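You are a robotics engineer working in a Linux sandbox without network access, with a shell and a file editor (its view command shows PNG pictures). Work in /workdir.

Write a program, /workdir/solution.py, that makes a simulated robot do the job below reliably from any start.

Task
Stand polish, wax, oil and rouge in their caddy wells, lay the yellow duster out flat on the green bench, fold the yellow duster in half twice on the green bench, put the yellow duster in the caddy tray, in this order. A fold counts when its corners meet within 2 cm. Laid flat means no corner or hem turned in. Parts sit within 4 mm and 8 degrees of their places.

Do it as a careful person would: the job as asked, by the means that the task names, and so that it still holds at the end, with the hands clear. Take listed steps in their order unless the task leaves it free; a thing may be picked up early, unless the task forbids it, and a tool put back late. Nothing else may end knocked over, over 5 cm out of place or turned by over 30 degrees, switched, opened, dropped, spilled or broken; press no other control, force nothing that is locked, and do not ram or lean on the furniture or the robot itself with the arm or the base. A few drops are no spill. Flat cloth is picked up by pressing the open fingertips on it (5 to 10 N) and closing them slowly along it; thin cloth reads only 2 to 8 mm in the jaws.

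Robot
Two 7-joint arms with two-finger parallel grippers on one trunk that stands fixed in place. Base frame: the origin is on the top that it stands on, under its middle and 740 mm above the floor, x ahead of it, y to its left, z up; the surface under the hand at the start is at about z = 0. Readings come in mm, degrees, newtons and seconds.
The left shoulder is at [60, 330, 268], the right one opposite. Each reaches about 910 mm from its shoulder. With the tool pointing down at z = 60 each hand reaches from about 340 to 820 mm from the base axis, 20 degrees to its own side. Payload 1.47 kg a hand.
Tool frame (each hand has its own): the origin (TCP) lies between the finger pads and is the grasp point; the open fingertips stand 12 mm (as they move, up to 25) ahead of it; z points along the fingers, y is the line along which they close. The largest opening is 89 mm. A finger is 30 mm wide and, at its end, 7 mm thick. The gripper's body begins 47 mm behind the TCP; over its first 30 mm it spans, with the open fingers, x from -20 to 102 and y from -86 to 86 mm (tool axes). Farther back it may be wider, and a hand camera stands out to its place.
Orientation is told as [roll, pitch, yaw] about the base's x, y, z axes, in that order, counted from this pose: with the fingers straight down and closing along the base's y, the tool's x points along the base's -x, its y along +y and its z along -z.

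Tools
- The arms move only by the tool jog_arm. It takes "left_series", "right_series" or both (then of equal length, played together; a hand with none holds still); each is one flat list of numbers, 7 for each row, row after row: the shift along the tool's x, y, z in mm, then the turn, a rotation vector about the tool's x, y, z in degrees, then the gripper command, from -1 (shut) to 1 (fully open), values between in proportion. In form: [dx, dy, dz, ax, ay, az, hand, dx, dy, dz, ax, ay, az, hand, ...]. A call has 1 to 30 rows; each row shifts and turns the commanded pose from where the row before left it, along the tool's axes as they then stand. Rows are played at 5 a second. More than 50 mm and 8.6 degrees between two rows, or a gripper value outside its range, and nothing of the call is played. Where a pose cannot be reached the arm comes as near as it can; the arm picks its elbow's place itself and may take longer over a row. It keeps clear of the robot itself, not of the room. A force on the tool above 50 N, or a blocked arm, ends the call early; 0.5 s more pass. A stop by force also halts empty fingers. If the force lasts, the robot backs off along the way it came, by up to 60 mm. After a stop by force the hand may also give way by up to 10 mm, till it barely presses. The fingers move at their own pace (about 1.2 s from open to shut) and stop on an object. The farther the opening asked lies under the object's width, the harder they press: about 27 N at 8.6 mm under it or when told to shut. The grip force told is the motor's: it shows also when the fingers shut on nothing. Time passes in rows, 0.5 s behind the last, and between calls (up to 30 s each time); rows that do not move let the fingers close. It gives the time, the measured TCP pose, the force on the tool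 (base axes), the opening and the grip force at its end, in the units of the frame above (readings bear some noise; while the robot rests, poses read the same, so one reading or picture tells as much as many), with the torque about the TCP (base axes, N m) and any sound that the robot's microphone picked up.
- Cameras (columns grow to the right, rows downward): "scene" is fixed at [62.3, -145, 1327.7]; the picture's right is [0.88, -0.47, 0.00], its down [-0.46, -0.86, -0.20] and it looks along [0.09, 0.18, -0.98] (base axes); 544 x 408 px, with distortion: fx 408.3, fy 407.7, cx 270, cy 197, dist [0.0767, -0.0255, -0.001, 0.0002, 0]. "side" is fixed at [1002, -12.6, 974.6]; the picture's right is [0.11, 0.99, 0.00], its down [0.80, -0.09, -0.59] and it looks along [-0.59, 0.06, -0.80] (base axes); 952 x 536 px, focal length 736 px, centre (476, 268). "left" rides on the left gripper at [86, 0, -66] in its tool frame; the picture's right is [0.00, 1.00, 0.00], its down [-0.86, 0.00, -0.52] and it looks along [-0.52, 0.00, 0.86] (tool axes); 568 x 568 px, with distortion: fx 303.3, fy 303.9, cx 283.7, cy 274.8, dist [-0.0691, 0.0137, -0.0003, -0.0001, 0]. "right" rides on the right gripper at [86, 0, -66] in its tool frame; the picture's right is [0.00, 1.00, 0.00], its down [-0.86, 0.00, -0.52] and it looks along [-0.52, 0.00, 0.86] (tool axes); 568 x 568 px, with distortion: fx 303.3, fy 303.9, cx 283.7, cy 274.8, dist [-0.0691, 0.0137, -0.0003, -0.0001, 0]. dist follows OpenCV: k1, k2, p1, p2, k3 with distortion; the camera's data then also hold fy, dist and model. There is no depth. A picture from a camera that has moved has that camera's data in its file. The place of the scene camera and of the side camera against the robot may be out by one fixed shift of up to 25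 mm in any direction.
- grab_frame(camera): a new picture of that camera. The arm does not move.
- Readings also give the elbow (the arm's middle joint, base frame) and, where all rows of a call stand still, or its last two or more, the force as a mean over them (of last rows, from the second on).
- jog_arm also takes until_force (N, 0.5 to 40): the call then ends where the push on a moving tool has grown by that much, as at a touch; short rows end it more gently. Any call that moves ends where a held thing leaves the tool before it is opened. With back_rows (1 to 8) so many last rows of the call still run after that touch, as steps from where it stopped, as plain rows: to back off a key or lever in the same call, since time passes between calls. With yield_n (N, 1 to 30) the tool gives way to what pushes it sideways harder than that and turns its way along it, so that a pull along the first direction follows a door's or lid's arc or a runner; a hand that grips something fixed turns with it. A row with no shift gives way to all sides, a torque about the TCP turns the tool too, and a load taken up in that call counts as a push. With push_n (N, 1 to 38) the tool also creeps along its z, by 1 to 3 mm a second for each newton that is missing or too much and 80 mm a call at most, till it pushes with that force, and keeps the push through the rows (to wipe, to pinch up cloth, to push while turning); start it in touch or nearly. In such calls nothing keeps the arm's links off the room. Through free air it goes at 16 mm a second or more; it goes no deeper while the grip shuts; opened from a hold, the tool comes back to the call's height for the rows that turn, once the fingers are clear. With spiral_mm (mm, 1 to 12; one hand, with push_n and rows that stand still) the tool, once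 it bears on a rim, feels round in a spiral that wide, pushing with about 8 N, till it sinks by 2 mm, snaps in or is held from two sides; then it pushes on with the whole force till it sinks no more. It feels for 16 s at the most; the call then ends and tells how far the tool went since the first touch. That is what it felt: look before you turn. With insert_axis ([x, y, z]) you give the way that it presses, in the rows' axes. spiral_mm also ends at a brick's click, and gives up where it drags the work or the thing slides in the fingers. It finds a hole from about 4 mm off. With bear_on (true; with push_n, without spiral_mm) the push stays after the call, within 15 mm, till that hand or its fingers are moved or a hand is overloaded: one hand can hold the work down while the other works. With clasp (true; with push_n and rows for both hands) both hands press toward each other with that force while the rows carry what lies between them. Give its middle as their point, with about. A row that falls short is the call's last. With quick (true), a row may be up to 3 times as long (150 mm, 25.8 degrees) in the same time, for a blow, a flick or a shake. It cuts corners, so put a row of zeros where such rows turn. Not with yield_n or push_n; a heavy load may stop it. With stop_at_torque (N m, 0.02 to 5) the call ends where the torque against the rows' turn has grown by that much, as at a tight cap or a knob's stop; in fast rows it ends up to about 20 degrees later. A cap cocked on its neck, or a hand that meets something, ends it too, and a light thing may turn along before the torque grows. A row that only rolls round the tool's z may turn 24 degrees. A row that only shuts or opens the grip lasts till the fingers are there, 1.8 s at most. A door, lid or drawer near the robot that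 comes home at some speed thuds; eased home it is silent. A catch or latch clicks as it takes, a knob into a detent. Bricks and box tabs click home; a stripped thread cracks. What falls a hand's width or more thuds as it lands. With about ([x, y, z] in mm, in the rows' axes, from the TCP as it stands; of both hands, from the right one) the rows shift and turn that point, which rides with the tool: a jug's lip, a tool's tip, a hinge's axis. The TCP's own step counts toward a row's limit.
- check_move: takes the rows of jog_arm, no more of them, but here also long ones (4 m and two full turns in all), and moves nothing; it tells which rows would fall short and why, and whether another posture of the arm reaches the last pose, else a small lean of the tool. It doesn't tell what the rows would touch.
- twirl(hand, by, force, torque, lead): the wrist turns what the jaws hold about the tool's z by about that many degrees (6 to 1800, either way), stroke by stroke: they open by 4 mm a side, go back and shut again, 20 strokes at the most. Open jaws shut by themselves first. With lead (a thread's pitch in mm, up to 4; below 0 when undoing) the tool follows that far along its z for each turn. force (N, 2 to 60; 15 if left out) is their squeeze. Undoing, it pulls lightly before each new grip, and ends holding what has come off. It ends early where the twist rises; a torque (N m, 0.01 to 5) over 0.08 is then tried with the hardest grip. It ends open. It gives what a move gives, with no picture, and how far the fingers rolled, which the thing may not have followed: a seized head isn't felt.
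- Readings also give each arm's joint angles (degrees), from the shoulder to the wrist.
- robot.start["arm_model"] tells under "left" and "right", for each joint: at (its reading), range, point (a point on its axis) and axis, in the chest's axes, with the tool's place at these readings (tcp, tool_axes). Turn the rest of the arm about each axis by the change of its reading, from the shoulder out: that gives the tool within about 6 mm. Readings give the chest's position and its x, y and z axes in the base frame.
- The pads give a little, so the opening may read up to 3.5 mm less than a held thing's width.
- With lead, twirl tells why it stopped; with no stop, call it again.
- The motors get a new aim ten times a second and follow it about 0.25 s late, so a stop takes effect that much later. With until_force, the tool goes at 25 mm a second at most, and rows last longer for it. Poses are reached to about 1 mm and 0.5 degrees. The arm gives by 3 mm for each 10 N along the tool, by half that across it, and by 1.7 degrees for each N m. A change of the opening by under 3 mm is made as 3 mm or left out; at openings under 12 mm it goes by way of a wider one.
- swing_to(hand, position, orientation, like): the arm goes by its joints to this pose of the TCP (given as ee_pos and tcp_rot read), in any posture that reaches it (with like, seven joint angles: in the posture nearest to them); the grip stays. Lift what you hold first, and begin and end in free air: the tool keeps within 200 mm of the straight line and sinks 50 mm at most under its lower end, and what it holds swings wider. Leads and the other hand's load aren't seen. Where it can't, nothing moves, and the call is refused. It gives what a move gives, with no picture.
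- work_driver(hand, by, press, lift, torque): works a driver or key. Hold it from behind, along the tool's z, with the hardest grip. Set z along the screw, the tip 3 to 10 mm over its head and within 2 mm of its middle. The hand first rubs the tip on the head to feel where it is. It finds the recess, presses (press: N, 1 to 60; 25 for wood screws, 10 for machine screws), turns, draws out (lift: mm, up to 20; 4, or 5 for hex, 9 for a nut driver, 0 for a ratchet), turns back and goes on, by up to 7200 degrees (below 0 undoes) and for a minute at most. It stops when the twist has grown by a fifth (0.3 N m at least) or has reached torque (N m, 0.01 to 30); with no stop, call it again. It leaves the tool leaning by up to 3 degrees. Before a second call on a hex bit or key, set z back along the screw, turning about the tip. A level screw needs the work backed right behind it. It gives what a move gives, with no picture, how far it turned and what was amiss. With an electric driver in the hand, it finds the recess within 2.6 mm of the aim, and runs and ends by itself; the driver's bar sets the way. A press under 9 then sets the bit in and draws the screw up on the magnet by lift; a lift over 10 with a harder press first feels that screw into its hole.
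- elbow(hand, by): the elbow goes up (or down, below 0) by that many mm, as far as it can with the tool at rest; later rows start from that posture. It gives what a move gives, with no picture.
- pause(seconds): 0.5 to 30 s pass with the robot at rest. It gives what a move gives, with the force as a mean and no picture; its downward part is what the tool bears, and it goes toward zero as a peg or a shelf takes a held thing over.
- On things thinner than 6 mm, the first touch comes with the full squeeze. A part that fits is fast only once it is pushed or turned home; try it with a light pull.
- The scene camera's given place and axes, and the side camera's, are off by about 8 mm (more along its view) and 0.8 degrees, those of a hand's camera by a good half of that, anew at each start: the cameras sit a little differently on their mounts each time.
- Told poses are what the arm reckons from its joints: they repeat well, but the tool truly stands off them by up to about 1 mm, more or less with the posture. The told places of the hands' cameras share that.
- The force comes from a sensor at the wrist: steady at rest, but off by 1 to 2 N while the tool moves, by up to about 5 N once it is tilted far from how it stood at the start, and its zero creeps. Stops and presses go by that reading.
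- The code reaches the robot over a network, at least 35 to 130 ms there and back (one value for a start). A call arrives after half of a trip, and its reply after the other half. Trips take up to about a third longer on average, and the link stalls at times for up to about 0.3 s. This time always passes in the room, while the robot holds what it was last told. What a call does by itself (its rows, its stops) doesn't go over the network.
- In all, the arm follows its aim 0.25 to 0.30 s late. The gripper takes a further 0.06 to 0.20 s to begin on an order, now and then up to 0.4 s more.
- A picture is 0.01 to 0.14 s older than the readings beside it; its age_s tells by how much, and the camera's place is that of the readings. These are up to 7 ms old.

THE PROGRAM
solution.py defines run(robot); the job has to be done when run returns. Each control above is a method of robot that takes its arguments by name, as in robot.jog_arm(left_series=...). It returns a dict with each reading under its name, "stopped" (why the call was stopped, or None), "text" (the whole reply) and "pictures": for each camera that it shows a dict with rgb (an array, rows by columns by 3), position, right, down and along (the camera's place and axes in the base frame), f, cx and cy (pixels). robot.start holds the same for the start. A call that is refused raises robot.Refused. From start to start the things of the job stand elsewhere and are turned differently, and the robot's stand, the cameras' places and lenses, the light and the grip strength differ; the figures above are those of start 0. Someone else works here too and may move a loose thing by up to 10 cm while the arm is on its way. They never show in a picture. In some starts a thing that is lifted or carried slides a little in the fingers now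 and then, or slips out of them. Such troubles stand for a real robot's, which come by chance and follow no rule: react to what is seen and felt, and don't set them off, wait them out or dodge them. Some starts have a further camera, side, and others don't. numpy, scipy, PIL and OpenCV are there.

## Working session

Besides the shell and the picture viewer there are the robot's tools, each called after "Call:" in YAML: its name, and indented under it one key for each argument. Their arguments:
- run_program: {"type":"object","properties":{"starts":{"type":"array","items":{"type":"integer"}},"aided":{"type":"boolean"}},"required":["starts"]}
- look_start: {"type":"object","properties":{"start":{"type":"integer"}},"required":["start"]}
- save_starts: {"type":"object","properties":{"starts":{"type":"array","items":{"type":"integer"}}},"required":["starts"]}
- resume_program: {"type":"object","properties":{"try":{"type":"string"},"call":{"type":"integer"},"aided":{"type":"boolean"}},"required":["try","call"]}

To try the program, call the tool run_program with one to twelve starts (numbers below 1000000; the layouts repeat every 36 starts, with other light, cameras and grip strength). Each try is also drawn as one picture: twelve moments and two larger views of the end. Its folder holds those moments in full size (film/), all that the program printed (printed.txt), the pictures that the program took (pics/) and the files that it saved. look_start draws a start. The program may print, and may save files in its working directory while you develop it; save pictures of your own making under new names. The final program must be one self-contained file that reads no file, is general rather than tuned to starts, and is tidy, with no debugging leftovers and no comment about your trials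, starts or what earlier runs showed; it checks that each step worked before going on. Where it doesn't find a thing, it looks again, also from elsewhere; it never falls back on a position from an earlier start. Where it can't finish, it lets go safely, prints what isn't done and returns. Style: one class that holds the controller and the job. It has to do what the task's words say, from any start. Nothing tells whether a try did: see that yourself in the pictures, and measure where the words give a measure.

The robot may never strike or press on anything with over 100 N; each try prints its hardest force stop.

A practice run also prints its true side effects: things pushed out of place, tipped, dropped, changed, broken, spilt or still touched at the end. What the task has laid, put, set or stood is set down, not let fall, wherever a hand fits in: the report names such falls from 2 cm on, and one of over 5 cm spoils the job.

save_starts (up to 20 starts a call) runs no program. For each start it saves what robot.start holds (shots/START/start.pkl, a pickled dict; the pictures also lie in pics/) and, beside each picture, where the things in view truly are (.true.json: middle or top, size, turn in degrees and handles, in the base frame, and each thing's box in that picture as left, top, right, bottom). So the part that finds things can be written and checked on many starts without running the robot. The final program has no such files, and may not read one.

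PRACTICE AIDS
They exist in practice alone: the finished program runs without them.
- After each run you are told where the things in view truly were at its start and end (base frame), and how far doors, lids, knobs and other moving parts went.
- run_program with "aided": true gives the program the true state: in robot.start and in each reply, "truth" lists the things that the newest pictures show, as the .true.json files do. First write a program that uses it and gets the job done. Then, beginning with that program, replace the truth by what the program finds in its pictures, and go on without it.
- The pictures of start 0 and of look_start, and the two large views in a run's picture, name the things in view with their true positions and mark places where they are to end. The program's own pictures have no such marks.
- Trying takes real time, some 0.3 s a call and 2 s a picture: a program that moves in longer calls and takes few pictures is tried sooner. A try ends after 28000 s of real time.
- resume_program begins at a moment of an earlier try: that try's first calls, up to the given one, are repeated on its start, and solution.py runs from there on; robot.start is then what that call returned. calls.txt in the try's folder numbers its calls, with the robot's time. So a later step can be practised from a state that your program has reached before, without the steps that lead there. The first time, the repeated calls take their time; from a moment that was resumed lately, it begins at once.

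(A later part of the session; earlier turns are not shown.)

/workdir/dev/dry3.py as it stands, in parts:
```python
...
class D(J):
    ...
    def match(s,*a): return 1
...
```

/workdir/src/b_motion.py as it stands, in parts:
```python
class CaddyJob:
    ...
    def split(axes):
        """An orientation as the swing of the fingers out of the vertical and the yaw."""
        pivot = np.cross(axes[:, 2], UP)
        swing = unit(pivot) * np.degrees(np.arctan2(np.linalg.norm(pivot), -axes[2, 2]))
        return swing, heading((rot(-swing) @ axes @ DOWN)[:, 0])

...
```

```bash
cd /workdir; cat > dev/seq.py <<'E'
import sys,re,ast,glob,os
import numpy as np
run=sys.argv[1]; only=sys.argv[2:]
for f in sorted(glob.glob('/workdir/runs/%s_start*/log.txt'%run)):
    s=f.split('_start')[1].split('/')[0]
    if only and s not in only: continue
    o=[]; on=False
    for l in open(f):
        m=re.match(r'\[(\d+) (\d+)s (\d+)r\] (\S+) ?(.*)',l); n,k,r=m[1],m[4],m[5]
        if k=='bench': on=True; o.append('bench@%s/%sr'%(n,m[3]))
        if not on: continue
        if k=='TRUE':
            m=re.search(r'(\[\[.*\]\]) (\S+) (\S+) max (\S+)',r); c=np.array(ast.literal_eval(m[1])); t=r.split()[0]
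            if t=='bench': continue
            if t=='fold1':
                d=sorted(np.linalg.norm(c[i]-c[j]) for i in range(4) for j in range(i)); o.append('|%s:F1(%d,%d)'%(n,d[0],d[1]))
            elif t in('fold2','stowed'): o.append('|%s:%s(%d)'%(n,'F2' if t=='fold2' else 'ST',float(m[4])))
            else: o.append('|%s:%s%d'%(n,t[0],float(m[3]))+(str(c[:,2].tolist()).replace(' ','') if float(m[3])>96 else ''))
        elif k=='pinched': o.append('p'+'/'.join('%.0f'%x[3] for x in ast.literal_eval(r)))
        elif k=='pair':
            pl=ast.literal_eval(re.findall(r'\{[^}]*\}',r)[0]); sp=np.subtract(pl['left'],pl['right'])
            o.append('%s%d'%('n' if pl['left'][0]+pl['right'][0]<900 else 'f',np.degrees(np.arctan2(sp[1],sp[0])))+'w'+r.split('width ')[1].split('.')[0].split()[0])
        elif k=='stretched': o.append('s%d%s'%(float(r.split()[0]),'O' if 'True' in r else ''))
        elif k=='draw': o.append('D')
        elif k=='VARIANT': o.append('\n  V'+''.join('%s%s'%(a[0],b) for a,b in ast.literal_eval(r).items()))
        elif k in('FINISH','FLAT','STOWED'): o.append(k)
        elif k in('HITCH','CYCLE','FAILED','AGAIN'): o.append('H('+re.sub(r'the (\w)\w+ hand has no proper.*',r'\1',r.replace('HITCH ',''))[:44]+')')
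    t=' '.join(o); print('==',s,t[:int(os.environ.get('MAX',2300))])
E
python3 dev/seq.py 021
```

```text
== 39 bench@109/357r 
  Va14w50i22i10f0 |111:l21 D p8 |124:l39 n74w54 p3/6 s240 |138:l32 |140:l32 |142:l32 H(the duster is nowhere to be seen) |146:l32 |148:l32 |151:l32 H(the duster is nowhere to be seen) |156:l32 |158:l32 |161:l32 H(the duster is nowhere to be seen) |165:l32 |168:l32 |170:l32 H(the duster is nowhere to be seen) |174:l32 |176:l32 |178:l32 H(the duster is nowhere to be seen) |182:l32 |184:l32 |186:l32 H(the duster is nowhere to be seen) |190:l32 |192:l32 |194:l32 H(the duster is nowhere to be seen) |198:l32 |200:l32 |203:l32 H(the duster is nowhere to be seen) |207:l32 |209:l32 |212:l32 H(the duster is nowhere to be seen) |217:l32 |219:l32 |222:l32 H(the duster is nowhere to be seen) |226:l32 |229:l32 |231:l32 H(the duster is nowhere to be seen) |235:l32 |237:l32 |239:l32 H(the duster is nowhere to be seen) |243:l32 |245:l32 |247:l32 H(the duster is nowhere to be seen) |251:l32 |253:l32 |256:l32 H(the duster is nowhere to be seen) H(the duster would not lie flat) 
  Va46w50i22i10f1 |263:l32 |265:l32 |268:l32 H(the duster is nowhere to be seen) |272:l32 |275:l32 |277:l32 H(the duster is nowhere to be seen) |281:l32 |283:l32 |285:l32 H(the duster is nowhere to be seen) |289:l32 |291:l32 |294:l32 H(the duster is nowhere to be seen) |299:l32 |301:l32 |304:l32 H(the duster is nowhere to be seen) |309:l32 |311:l32 |314:l32 H(the duster is nowhere to be seen) |318:l32 |320:l32 |322:l32 H(the duster is nowhere to be seen) |326:l32 |328:l32 |330:l32 H(the duster is nowhere to be seen) |334:l32 |336:l32 |338:l32 H(the duster is nowhere to be seen) |342:l32 |344:l32 |346:l32 H(the duster is nowhere to be seen) |350:l32 |352:l32 |355:l32 H(the duster is nowhere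 to be seen) |360:l32 |362:l32 |365:l32 H(the duster is nowhere to be seen) |369:l32 |372:l32 |374:l32 H(the duster is nowhere to be seen) |378:l32 |380:l32 |382:l32 H(the duster is nowhere to be seen) |386:l32 |388:l32 |390:l32 H(the duster is nowhere to be seen) |394:l32 |396:l32 |398:l32 H(the duster is nowhere to be seen) H(the duster would not lie flat) 
  Va14w60i13i4f0 |404:l32 |406:l32 |409:l32 H(the duster is nowhere to be seen) |414:l32 |416:l32 |419:l32 H(the duster is nowhere to be seen) |424:l32 |426:l32 |429:l32 H(the duster is nowhere to be seen) |433:l32 |435:l32 |437:l32 H(the duster is n
== 40 bench@108/394r 
  Va14w50i13i10f0 |111:l22 D p13 |124:l32 n62w54 p5/4 s184 |137:l48 |145:h52 n152w54 p3/4 s289 |159:l74 |168:h74 n90w44 p2/2 s307 |184:l71 |194:h72 n90w54 p3/3 s305 |210:l71 |218:h71 n92w54 p7/2 s306 |233:l69 |243:h70 n88w44 p2/3 s306 |259:l75 |269:h73 n89w44 p2/0 H(r) |281:l68 n88w44 p8/2 s313 |297:l71 |307:h70 n89w44 p2/2 s303 |322:l76 |330:h75 n90w44 p7/2 s310 |345:l76 |354:h77 n90w54 p3/3 s305 |370:l76 |380:h76 n90w54 p3/0 H(r) |392:l70 n91w54 p3/4 s310 |407:l73 |417:h73 n90w44 p2/3 s303 |433:l75 |443:h74 n90w54 p3/2 s306 H(the duster would not lie flat) 
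  Va14w60i13i4f1 |460:l76 |471:h77 n90w44 p2/3 s301 |487:l75 |495:h75 n90w54 p2/3 s303 |509:l79 |517:h80 n89w54 p3/3 s307 |533:l82 |543:h80 n90w54 p3/2 s279O |559:l71 |570:h100[1,12,1,1] n90w44 p2/3 s304O |585:l74 |593:h100[1,1,1,7] f90w54 p3/3 s303O |606:l79 |615:h100[1,1,1,9] FINISH p3/8 H(stopped in row 1 (right hand): the held thin)
== 41 bench@91/357r 
  Va30w50i22i4f0 |94:l21 D p7 |108:l30 n87w44 p5/6 s367 |122:l54 |130:h60 |138:h60 n114w54 p6/6 s285 |152:l79 |160:h82 n89w44 p5/2 s262O |176:l75 |186:h100[1,1,5,1] FLAT p6/2 H(stopped in row 1 (left hand): the held thing) 
  Va14w50i22i10f1 |199:l89 n3w44 p6/2 s307O |213:l73 |221:h100[7,1,1,11] FINISH p3/4 s305O |234:l77 |242:h100[6,1,1,12] n89w44 p2/2 s303O |256:l71 |266:h100[1,1,2,1] FLAT p6/2 |280:F1(2,5) p4/5 |295:F2(14) p8/12 |309:ST(36) H(the duster's corners do not meet) 
  Va14w50i22i10f0 |314:l22 |316:l22
== 42 bench@138/434r 
  Va14w60i22i4f0 |140:l20 D p8 |153:l38 n73w54 p5/9 s239 |167:l39 |175:h44 n91w54 p3/3 s310 |188:l89 |196:h90 n90w54 p6/6 s301O |211:l72 |219:h99[1,1,3,1] f89w44 p3/6 H(stopped in row 1 (right hand): the held thin) |231:l95 |239:h98[1,1,3,1] n-2w44 p5/7 s299O |253:l71 |261:h100[1,21,1,1] f89w54 p8/8 H(stopped in row 1 (left hand): the held thing) |271:l98[1,21,1,0] |279:h99[1,21,1,1] n0w44 p6/3 s303O |293:l74 |301:h100[2,1,2,1] FLAT p3/6 |315:F1(7,10) p9/13 |329:F2(68) H(the duster's corners do not meet) 
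  Va14w50i13i10f1 |334:l28 n93w44 p4/2 s291 |349:l44 |358:h46 n152w44 p6/4 s247 |373:l95 |384:h97[2,17,1,1] n90w44 p6/3 s298O |400:l74 |408:h100[4,1,1,1] f90w44 p3/6 s303O |421:l82 |429:h100[4,1,2,1] FINISH p3/8 H(stopped in row 1 (right hand): the held thin) 
  Va30w50i22i10f1 |441:l93 |449:h98[4,1,1,1] n89w54 p8/2 s264O |465:l72 |475:h100[1,16,1,1] FINISH p7/5 H(stopped in row 1 (left hand): the held thing) 
  Va14w60i13i4f1 |488:l92 |497:h97[1,16,1,1] n-1w54 p3/8 H(stopped in row 1 (right hand): the held thin) |511:l92 n87w54 p3/6 s304O |526:l71 |536:h100[1,1,1,1] n0w54 p3/3 s303O |550:l72 |558:h100[4,4,1,1] FINISH p3/3 s307O |571:l81 |579:h100[1,3,1,1] FLAT p3/2 |593:F1(10,35) p4/12 |609:F2(40) p17/11 |624:ST(65) H(the duster's corners do not meet)
== 44 bench@109/406r 
  Va30w50i13i4f0 |111:l23 D p7 |124:l30 n72w54 p4/4 s229 |139:l34 |147:h35 n86w44 p3/2 s372 |163:l33 |172:h33 |181:h34 D p2 |194:l42 n104w54 p3/1 H(r) |205:l45 f115w44 p10/2 s305 |220:l83 |228:h94 n89w54 p3/2 s265O |244:l71 |253:h99[8,6,3,1] FLAT p2/2 |267:F1(5,5) p5/11 |281:F2(20) p12/9 |296:ST(62) STOWED 
  Va30w50i22i10f1 |298:l24 |300:l24
== 48 bench@91/314r 
  Va14w50i22i4f1 |94:l21 D p4 |107:l32 n69w54 p6/7 s216 |123:l27 |132:h28 f55w44 p7/2 s375 |145:l36 |153:h41 |161:h42 n104w44 p8/7 s282 |176:l71 |186:h73 n89w54 p3/2 s304 |202:l82 n85w54 p3/3 s309O |218:l71 |226:h100[1,18,1,2] n89w54 p3/3 s304O |241:l71 |249:h100[5,1,1,1] f90w54 p3/8 H(stopped in row 1 (right hand): the held thin) |261:l94 |269:h99[4,1,1,1] f90w54 p3/2 s300O |282:l76 |290:h100[4,1,1,1] f90w54 p8/8 H(stopped in row 1 (right hand): the held thin) |300:l98[4,1,1,1] |308:h100[4,1,1,1] f89w54 p3/3 s298O |321:l76 |329:h100[5,1,1,1] f89w54 p2/3 s300O |342:l81 |350:h100[4,1,1,1] f89w54 p3/8 H(stopped in row 1 (right hand): the held thin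) |362:l94 |370:h96 n88w54 p3/3 s309O |385:l72 |395:h100[1,14,1,1] n89w54 p4/2 s294O |411:l71 |420:h100[5,1,1,1] f90w44 p2/2 s302O H(the duster would not lie flat) 
  Va46w50i22i4f1 |435:l76 |443:h100[5,1,1,1] f89w54 p2/2 s232O |456:l76 |464:h100[6,1,1,1] f90w54 p2/2 s235O |477:l79 |485:h100[6,1,1,1] f89w54 p2/2 s234O |498:l76 |506:h100[6,1,1,1] f90w54 p2/2 s233O |519:l77 |527:h100[7,1,1,1] f90w54 p2/2 s235O |540:l79 |548:h100[7,1,1,1] f90w54 p2/2 s232O |561:l77 |569:h100[6,1,1,1] f90w54 p2/2 s234O |582:l76 |590:h100[6,1,1,1] f90w44 p6/8 H(stopped in row 1 (right hand): the held thin) |602:l90 |610:h96 n89w44 p2/2 s241O |624:l73 |632:h100[1,13,1,1] n90w44 p2/2 s231O |648:l72 |656:h100[5,1,1,3] f89w54 p2/2 s238O |669:l76 |677:h100[5,1,1,1] f89w54 p2/2 s233O |690:l81 |698:h100[6,1,1,1] f89w44 p6/7 s238O |711:l76 |719:h100[6,1,1,1] f90w54 p2/2 s235O |732:l76 |740:h100[6,1,1,1] f90w54 p2/2 s233O |753:l76 |761:h100[6,1,1,1] f90w44 p2/7 s236O H(the duster would not lie flat)
== 50 bench@106/357r 
  Va46w50i22i4f1 |108:l23 D p3 |120:l21 n86w44 p7/7 s200 |135:l36 f68w54 p4/10 s227 |149:l28 f84w54 p5/4 s167 |163:l36 |172:h59 |181:h66 n44w54 p8/2 s279 |194:l65 |202:h67 n88w44 p2/2 s233 |216:l85 |224:h89 n89w54 p3/2 s222 |240:l69 |249:h69 n90w54 p4/3 s302 |264:l69 |275:h72 n93w54 p3/3 s221 |291:l70 n90w54 p6/3 s306 |305:l69 |313:h69 n94w44 p2/3 s300 |328:l77 |338:h78 n93w54 p2/2 s230O |354:l72 |364:h99[1,22,1,9] FINISH p2/3 s240O |378:l76 |386:h100[1,21,1,7] FLAT p3/2 |400:F1(3,24) p4/5 |415:F2(35) p5/12 H(l) H(let_go stopped in row 4 (left hand): the hel) 
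  Va14w50i13i10f1 |428:l26 n48w44 p6/5 s191 |442:l38 |450:h39 n124w44 p7/8 s259 |463:l36 |471:h43 f88w44 p2/5 s171 |485:l53 f17w54 p11/8 s283 |499:l81 |507:h82 n89w44 p3/2 s296O |521:l73 |529:h99[1,1,10,1] n89w54 p3/2 s310O |543:l72 |552:h100[3,13,1,6] f89w44 p7/2 s307O |565:l82 |574:h99[2,13,1,7] n0w44 p2/4 s299O |588:l73 |596:h100[1,1,6,1] f89w44 p2/2 s302O |609:l81 |617:h100[1,1,4,1] n0w44 p2/2 s302O |631:l73 |639:h100[2,11,1,1] f90w54 p3/3 s304O |652:l77 |660:h100[2,11,1,2] n0w44 p6/2 s307O |674:l72 |682:h100[1,1,7,1] f90w54 p3/3 s305O |695:l80 |703:h99[1,1,5,1] n0w54 p3/3 s309O |717:l79 |725:h100[4,11,1,1] n0w54 p7/3 s302O |739:l75 |747:h100[1,1,6,1] f90w54 p9/2 H(stopped in row 1 (left hand): the held thing) H(the duster would not lie flat)
== 55 bench@143/534r 
  Va30w50i22i4f0 |145:l23 D p8 |157:l38 n110w54 p10/3 s329 |170:l47 |178:h66 f81w44 p7/8 s330 |192:l56 |200:h69 |208:h70 n121w44 p3/3 s295 |222:l88 |232:h88 f90w44 p8/3 s275O |246:l65 |254:h100[1,1,1,1] f90w44 p3/2 s269O |267:l80 |275:h99[1,1,1,1] f90w44 p2/2 s267O |288:l80 |296:h100[1,1,1,1] f90w44 p2/8 H(stopped in row 1 (right hand): the held thin) |308:l93 |316:h96 f96w44 p3/2 s277O |329:l76 |337:h97[1,1,1,1] f90w44 p2/2 s269O |350:l76 |358:h100[1,1,1,1] f90w44 p2/8 H(stopped in row 1 (right hand): the held thin) |370:l93 |378:h95 f95w54 p3/8 H(stopped in row 1 (right hand): the held thin) |390:l89 |398:h96 f94w54 p2/3 s266O |411:l77 |419:h97[1,1,1,1] f90w54 p5/8 H(stopped in row 1 (right hand): the held thin) |431:l91 |439:h97[1,1,1,1] f93w54 p6/8 H(stopped in row 1 (right hand): the held thin) |451:l86 |459:h96 f93w54 p5/3 s268O H(the duster would not lie flat) 
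  Va46w60i22i10f0 |474:l73 |482:h98[1,1,1,1] f89w44 p2/3 s236O |495:l80 |503:h99[1,1,1,1] f90w44 p2/3 s236O |516:l80 |524:h99[1,1,1,1] f90w54 p2/2 s235O |537:l80 |545:h98[1,1,1,1] f89w44 p3/2 s236O |558:l79 |566:h97[1,1,1,1] f89w54 p3/9 H(stopped in row 1 (right hand): the held thin) |578:l90 |586:h97[1,1,1,1] f95w44 p2/2 s223 |599:l86 |607:h93 f95w54 p2/3 s222 |620:l83 |628:h92 f95w54 p2/6 H(stopped in row 1 (right hand): the held thin) |640:l85 |648:h91 f98w44 p8/2 H(stopped in row 1 (left hand): the held thing) |660:l87 f90w54 p3/4 s248O |673:l60 |681:h100[1,1,1,-1] |689:h97[1,1,1,1] f90w44 p2/2 s234O |702:l77 |710:h100[1,1,1,1] f90w54 p2/2 s233O |723:l77 |731:h99[1,1,1,1] f90w54 p2/2 s234O |744:l76 |752:h99[1,1,1,1] f90w44 p2/2 s234O |765:l80 |773:h100[1,1,1,1] f90w54 p2/2 s235O |786:l80 |794:h100[1,1,1,1] f90w54 p2/2 s233O H(the duster would not lie flat)
== 58 bench@104/342r 
  Va14w50i13i10f0 |106:l22 n60w44 p7/3 s278 |121:l46 |130:h53 n139w44 p2/12 s272 |143:l61 |151:h61 n97w54 p3/14 s180 |164:l66 |173:h69 f94w54 p9/2 s290 |186:l80 |194:h85 n70w44 p6/8 s274O |209:l62 |217:h89 n0w44 p2/2 s290O |231:l73 |239:h100[1,1,11,1] f89w54 p8/3 H(stopped in row 1 (left hand): the held thing) |251:l91 |259:h98[1,1,10,1] f88w54 p2/3 s294O |272:l67 |280:h89 f87w44 p3/2 s302O |293:l82 |301:h100[1,1,15,1] n0w44 p3/2 s298O |315:l73 |323:h100[3,12,6,5] FLAT p3/2 |335:F1(5,31) p4/4 H(l) 
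  Va30w50i13i10f1 |348:l42 n-1w54 p4/7 s308 |362:l40 |370:h41 n89w44 p2/7 s306 |383:l48 |391:h46 n75w44 p3/3 s315 |405:l38 |413:h38 n73w54 p3/15 s316 |427:l45 |435:h60 f76w44 p2/2 s307 |448:l89 |457:h95 n2w44 p2/2 s268O |471:l73 |479:h100[2,15,1,4] n0w44 p2/2 s271O |493:l79 |501:h99[1,1,11,1] FINISH p3/3 s273O |514:l65 |522:h91 f91w54 p8/2 H(stopped in row 1 (left hand): the held thing) |534:l89 n89w54 p4/3 s275O |547:l65 |556:h99[2,19,1,6] |564:h98[2,19,1,7] FLAT p2/3 |578:F1(6,31) p4/4 |592:F2(57) p12/8 H(l)
== 65 bench@128/497r 
  Va46w50i13i4f0 |130:l27 n79w54 p8/3 s279 |144:l47 |152:h49 n53w54 p4/3 s294 |165:l80 f91w44 p3/5 s238O |178:l62 |186:h100[1,1,1,10] |194:h100[1,1,1,10] FLAT p3/2 |208:F1(10,14) p4/10 |221:F2(38) p11/6 H(r) 
  Va46w50i13i10f1 |233:l24 D p4 |245:l26 n119w54 p6/2 s219 |258:l24 D p7 |270:l41 n69w54 p6/3 s291 |285:l35 |294:h46 n90w54 p3/3 s268 |310:l87 |320:h89 n89w44 p2/3 s237O |336:l76 |344:h99[6,1,2,13] FINISH p2/8 H(stopped in row 1 (right hand): the held thin) 
  Va46w60i22i4f1 |356:l93 |364:h95 n89w44 p2/2 s235O |378:l71 |386:h100[1,11,2,1] FINISH p3/3 s236O |399:l77 |407:h100[1,11,1,1] FLAT p3/3 |421:F1(7,9) p5/11 |434:F2(39) p6/8 |448:ST(96) STOWED 
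  Va30w50i22i4f1 |450:l24 |452:l24
== 66 bench@136/435r 
  Va30w50i13i10f1 |138:l21 D p6 |151:l39 |159:h44 n81w54 p2/3 s171 |173:l55 n90w54 p11/7 s191 |187:l57 |196:h57 n90w54 p5/3 s211 |212:l69 n84w44 p6/3 s197 |228:l67 n91w54 p8/3 s222 |244:l66 n85w54 p5/2 s198 |259:l68 n90w54 p8/3 s217 |274:l65 n88w44 p10/2 s194 |290:l68 n82w44 p8/3 s222 |304:l64 |312:h63 n88w44 p12/2 s200 |328:l80 |338:h79 n90w44 p7/2 s261O |354:l71 |363:h100[1,1,1,1] FINISH p3/3 s276O |377:l80 |385:h99[1,1,1,1] FLAT p2/2 |399:F1(4,6) p4/12 |413:F2(32) p6/12 H(l) 
  Va14w60i13i4f0 |427:l24 D p8 |440:l37 n91w54 p11/8 s263 |456:l35 |464:h37 n92w44 p7/0 H(r) |474:l36 n102w54 p4/2 s202 |487:l29 |495:h32 n62w44 H(stopped in row 1 (right hand): the held thin) |505:l32 n61w44 p2/2 s292 |519:l83 |527:h88 n87w44 p7/4 s300O |543:l70 |551:h98[1,14,4,1] n90w44 p2/2 s298O |566:l71 |574:h100[1,1,1,9] FLAT p4/3 |588:F1(22,37) p4/8 |604:F2(69) p6/16 H(l) H(let_go stopped in row 4 (left hand): the hel)
== 70 bench@131/474r 
  Va46w60i22i10f0 |134:l21 D p5 |147:l30 n66w44 p4/6 s177 |163:l58 |171:h77 |179:h77 f111w54 p7/2 s228O |192:l77 |200:h99[4,1,1,4] FLAT p2/2 |214:F1(7,7) p4/4 |229:F2(54) p8/12 |244:ST(116) H(the duster's corners do not meet) 
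  Va46w60i22i4f0 |249:l19 |251:l19
```

```bash
cd /workdir; ls; cat build.sh; wc -l src/*; cat src/a_head.py src/b_motion.py
```

```text
build.sh
dev
exp
pics
runs
shots
solution.py
src
start0
viz
#!/bin/bash
cd /workdir; out=""; for p in "$@"; do out="$out src/$p.py"; done; cat $out > solution.py; python3 -c "import ast;ast.parse(open('/workdir/solution.py').read())"
   83 src/a_head.py
  178 src/b_motion.py
  140 src/c2_parts.py
  230 src/c_vision.py
  289 src/d_parts.py
   33 src/dev.py
  350 src/e_cloth.py
   27 src/x1.py
   42 src/x2.py
   89 src/x3.py
   30 src/x4.py
   28 src/x5.py
   11 src/x6.py
   34 src/x7.py
 1564 total
"""Fill the polishing caddy, then spread the duster, fold it twice and lay it in the tray.

Lengths are in mm and angles in degrees, in the robot's base frame.
"""
import cv2
import numpy as np
from scipy.spatial.transform import Rotation

HANDS = ("left", "right")
SIDE_OF = {"left": 1, "right": -1}
SHOULDER = {"left": np.array([60.0, 330.0, 268.0]), "right": np.array([60.0, -330.0, 268.0])}
UPPER_ARM, FOREARM, WRIST_BACK, WRIST_ASIDE = 297.7, 351.2, 247.0, 76.0
REACH = 120.0, 636.0        # from the shoulder to the wrist
ELBOW_LEAN = 120.0          # an upper arm that leans farther back comes near the wall
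OPEN = 88.7
FINGERTIP = 25.0            # ahead of the TCP, with the jaws nearly shut
CAMERA = np.array([86.0, 0.0, -66.0])
FINGER_ROW = 340            # the hand camera sees its own fingers below this row
DOWN = np.diag([-1.0, 1.0, -1.0])
UP = np.array([0.0, 0.0, 1.0])

# The caddy in its own frame: the wells lie along y at the low end of x.
CADDY_HALF, CADDY_TOP, CADDY_FLOOR = np.array([142.0, 112.0]), 41.0, 14.0
TRAY, TRAY_HALF = np.array([29.0, 0.0]), np.array([107.0, 106.0])
WELLS = {name: np.array([-109.0, y]) for name, y in (("polish", -85), ("wax", -23), ("oil", 29), ("rouge", 84))}

# Each part by its width in the jaws, the height of the grip over its foot, the paints that it is known
# by with their heights, and its profile from the foot up: (height, radius, paint up to there).
PLAIN, BLUE, RED, GREEN, ORANGE, BLACK, WHITE = range(7)
PARTS = {
    "polish": dict(width=38, grip=57, keys=[(BLUE, 46), (RED, 91)], profile=[
        (0, 19, PLAIN), (27, 19, PLAIN), (66, 19, BLUE), (80, 9, PLAIN), (84, 11, PLAIN), (95, 11, RED), (95, 0, RED)]),
    "wax": dict(width=48, grip=52, keys=[(GREEN, 49)], profile=[
        (0, 23.7, PLAIN), (18, 23.7, PLAIN), (43.5, 23.7, WHITE), (44, 24.2, GREEN), (50, 24.2, GREEN), (50, 0, GREEN)]),
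    "oil": dict(width=20, grip=55, keys=[(ORANGE, 41), (BLACK, 64)], profile=[
        (0, 10, PLAIN), (30, 10, WHITE), (52, 10, ORANGE), (58, 10, PLAIN), (66, 5.5, BLACK), (73, 5.5, BLACK),
        (74, 2.8, PLAIN), (88, 1.6, PLAIN), (88, 0, PLAIN)]),
    "rouge": dict(width=24, grip=61, keys=[(RED, 35)], profile=[
        (0, 11, RED), (1, 11.8, RED), (69, 11.8, RED), (70, 11, RED), (70, 0, RED)]),
}
BENCH_COLOUR = np.array([60.0, 88.0, 76.0])

DUSTER = 330.0              # length of a hem
BITE = 44.0                 # opening from which cloth is pinched
LAYERS_READ = {1: 1.2, 2: 3.1, 4: 5.6}      # least opening with so many layers doubled in the jaws
MAP_X, MAP_Y = (100, 700), (-480, 560)


class Hitch(Exception):
    """A step did not go as planned and has to be tried again."""


def rot(vector):
    return Rotation.from_rotvec(np.asarray(vector, float), degrees=True).as_matrix()


def unit(vector):
    vector = np.asarray(vector, float)
    return vector / np.maximum(np.linalg.norm(vector, axis=-1, keepdims=True), 1e-9)


def heading(vector):
    return np.degrees(np.arctan2(vector[1], vector[0]))


def toward(angle):
    return np.array([np.cos(np.radians(angle)), np.sin(np.radians(angle))])


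def across(vector):
    """The plane vector turned a quarter turn to the left."""
    return np.asarray(vector) @ [[0.0, 1.0], [-1.0, 0.0]]


def ramp(value, low, high):
    return np.clip((value - low) / (high - low), 0, 1)


def tool(yaw, lean=(0.0, 0.0)):
    """Fingers down, the camera facing yaw; lean swings the fingertips toward +x and +y."""
    return rot([lean[1], -lean[0], 0]) @ rot([0, 0, yaw]) @ DOWN


class CaddyJob:
    """The controller of both arms and the job that they do."""

    def __init__(self, robot):
        self.robot = robot
        self.now = dict(robot.start)
        self.grip = {hand: OPEN for hand in HANDS}
        self.mount = np.zeros(6)        # shift and turn of the left camera from its told place
        self.balance = None             # gains that give the bench its known colour
        self.meshes = {name: self.mesh(name) for name in PARTS}
        self.caddy = None               # x, y and turn
        self.poses = {}                 # of the parts, as last seen
        self.brink = None               # x of the bench's far edge
        self.board_edge = None          # y up to which the bench is clear
        self.spot = None                # middle of the place for the spread duster
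        self.rounds = 70                # tries left for spreading it
        self.rng = np.random.default_rng(0)

    # ---------------------------------------------------------------- arms

    def call(self, name, **arguments):
        try:
            reply = getattr(self.robot, name)(**arguments)
        except self.robot.Refused as refusal:
            raise Hitch(f"{name} was refused: {refusal}") from None
        self.now.update(reply)
        return reply

    def persist(self, step, *arguments, tries=3):
        """Do a step, beginning it anew after a hitch."""
        for _ in range(tries - 1):
            try:
                return step(*arguments)
            except Hitch as hitch:
                self.note("AGAIN", step.__name__, hitch)
                continue
        return step(*arguments)

    def pos(self, hand):
        return np.array(self.now[hand + "_ee_pos"], float)

    def ori(self, hand):
        return Rotation.from_euler("xyz", self.now[hand + "_tcp_rot"], degrees=True).as_matrix() @ DOWN

    def force(self, hand):
        return np.array(self.now[hand + "_wrist_force"], float)

    def opening(self, hand):
        return self.now[hand + "_opening"]

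    @staticmethod
    def split(axes):
        """An orientation as the swing of the fingers out of the vertical and the yaw."""
        pivot = np.cross(axes[:, 2], UP)
        swing = unit(pivot) * np.degrees(np.arctan2(np.linalg.norm(pivot), -axes[2, 2]))
        return swing, heading((rot(-swing) @ axes @ DOWN)[:, 0])

    @staticmethod
    def arm_shape(hand, point, axes):
        """Azimuth of the arm's plane, angle of the upper arm in it, and distance to the wrist."""
        wrist = point - WRIST_BACK * axes[:, 2] - SHOULDER[hand]
        out = unit(wrist * [1, 1, 0])
        wrist = wrist + WRIST_ASIDE * unit(np.cross(axes[:, 2], np.cross(out, UP)))
        reach = np.linalg.norm(wrist)
        bend = np.arccos(np.clip((UPPER_ARM**2 + reach**2 - FOREARM**2) / (2 * UPPER_ARM * reach), -1, 1))
        return heading(out), np.degrees(bend + np.arctan2(wrist[2], wrist @ out)), reach

    def elbow_lean(self, hand, point, axes):
        """How far back the upper arm may lean; the arm does not always turn fully to the side."""
        wrist = point - WRIST_BACK * axes[:, 2]
        return self.arm_shape(hand, point - [0, 0.4 * (wrist[1] - SHOULDER[hand][1]), 0], axes)[1]

    def can_reach(self, hand, point, axes):
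        point = np.asarray(point, float)
        return self.elbow_lean(hand, point, axes) < ELBOW_LEAN + 3 and REACH[0] < self.arm_shape(hand, point, axes)[2] < REACH[1]

    def off_wall(self, hand, point, axes):
        """The point, moved out from the shoulder until the elbow keeps clear of the wall."""
        point = np.array(point, float)
        out = unit((point - SHOULDER[hand]) * [1, 0.4, 0])
        while self.elbow_lean(hand, point, axes) > ELBOW_LEAN:
            point += 2 * out
        return point

    def roll_at(self, hand, point, axes):
        """About what the last joint reads at this pose."""
        turn = self.split(axes)[1] - self.arm_shape(hand, point, axes)[0]
        return SIDE_OF[hand] * (turn % 360 - 180)

    def leg(self, hand, start, end):
        """The poses between two poses, as a function of the share of the way gone."""
        (swing0, yaw0), (swing1, yaw1) = self.split(start[1]), self.split(end[1])
        rolls = [SIDE_OF[hand] * self.roll_at(hand, *pose) for pose in (start, end)]
        if np.allclose(start[0], self.pos(hand)):
            rolls[0] += 360 * round((SIDE_OF[hand] * self.now[hand + "_joint angles"][6] - rolls[0]) / 360) * (abs(rolls[0]) > 120)
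        azimuth, most = self.arm_shape(hand, *start)[0], max(155, *np.abs(rolls))
        turn = rolls[1] - rolls[0] + self.arm_shape(hand, *end)[0] - azimuth
        slack = [np.linalg.norm(self.off_wall(hand, *pose) - pose[0]) for pose in (start, end)]

        def pose_at(share):
            point, swing = start[0] + share * (end[0] - start[0]), rot(swing0 + share * (swing1 - swing0))
            roll = rolls[0] + share * turn - self.arm_shape(hand, point, swing @ DOWN)[0] + azimuth
            axes = swing @ rot([0, 0, yaw0 + share * turn + np.clip(roll, -most, most) - roll]) @ DOWN
            push = self.off_wall(hand, point, axes) - point
            needed = np.linalg.norm(push) - np.interp(share, (0, 1), slack)
            return point + unit(push) * max(needed, 0), axes

        return pose_at, np.linalg.norm(end[0] - start[0]), np.hypot(turn, np.linalg.norm(swing1 - swing0))

    def rows_for(self, paths, step):
        """Rows for jog_arm, and where they end.

        A path is a list of (point, axes, opening, least number of rows); None keeps what there is.
        """
        state = {hand: (self.pos(hand), self.ori(hand), self.grip[hand]) for hand in paths}
        rows = {hand: [] for hand in paths}
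        for stage in zip(*paths.values()):
            legs, count = {}, 1
            for hand, waypoint in zip(paths, stage):
                *goal, least = (*waypoint, None, None, None)[:4]
                goal = [old if new is None else np.asarray(new, float) for old, new in zip(state[hand], goal)]
                pose_at, length, angle = self.leg(hand, state[hand][:2], goal[:2])
                count = max(count, least or 1, int(np.ceil(length / step)), int(np.ceil(angle / 7.5)))
                legs[hand] = pose_at, state[hand][2] if least else goal[2], goal[2]
                state[hand] = goal
            while True:
                shares = np.linspace(0, 1, count + 1)
                poses = {hand: [pose_at(share) for share in shares] for hand, (pose_at, _, _) in legs.items()}
                if all(np.linalg.norm(b[0] - a[0]) < 49 and np.trace(a[1].T @ b[1]) > 1 + 2 * np.cos(np.radians(8.4))
                       for way in poses.values() for a, b in zip(way, way[1:])):
                    break
                count += 1
            for hand, way in poses.items():
                for (p0, r0), (p1, r1), width in zip(way, way[1:], np.interp(shares[1:], (0, 1), legs[hand][1:])):
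                    turn = Rotation.from_matrix(r0.T @ r1).as_rotvec(degrees=True)
                    rows[hand].append([*(r0.T @ (p1 - p0)), *turn, np.clip(2 * width / OPEN - 1, -1, 1)])
        return rows, state

    def move(self, paths, step=40.0, **options):
        """Play the paths together. With options, returns why the call stopped, if it did."""
        rows, ends = self.rows_for(paths, step)
        for first in range(0, len(next(iter(rows.values()))), 30):
            series = {hand + "_series": np.ravel(rows[hand][first:first + 30]).tolist() for hand in paths}
            stopped = self.call("jog_arm", **series, **options)["stopped"]
            if stopped:
                break
        if stopped and "left the tool" in stopped:
            raise Hitch(stopped)
        if stopped and (not options or "limit" in stopped or "blocked" in stopped):
            raise Hitch(stopped)
        for hand, (point, _, width) in ends.items():
            self.grip[hand] = float(width)
            if not options and np.linalg.norm(self.pos(hand) - point) > 12:
                raise Hitch(f"the {hand} hand fell short")
        return stopped

    def go(self, hand, *waypoints, **options):
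        return self.move({hand: waypoints}, **options)

    def straighten(self, hand):
        """Bring the elbow back over the line from the shoulder to the wrist."""
        azimuth = self.arm_shape(hand, self.pos(hand), self.ori(hand))[0]
        if abs(self.now[hand + "_joint angles"][0] + SIDE_OF[hand] * azimuth) > 30:
            self.call("elbow", hand=hand, by=150)

    @staticmethod
    def viewpoint(eye, target, yaw):
        """Tool pose that puts the camera at eye, the part of its picture above the fingers on target."""
        along = unit(np.subtract(target, eye))
        right = np.r_[across(toward(yaw)), 0]
        right = unit(right - along * (right @ along))
        axes = np.column_stack([np.cross(right, along), right, along]) @ rot([0, 12, 0])
        return eye - axes @ CAMERA, axes

    def park(self, hand):
        point = [370, 330, 300] if hand == "left" else [370, -430, 260]
        return point, tool(180), OPEN
```

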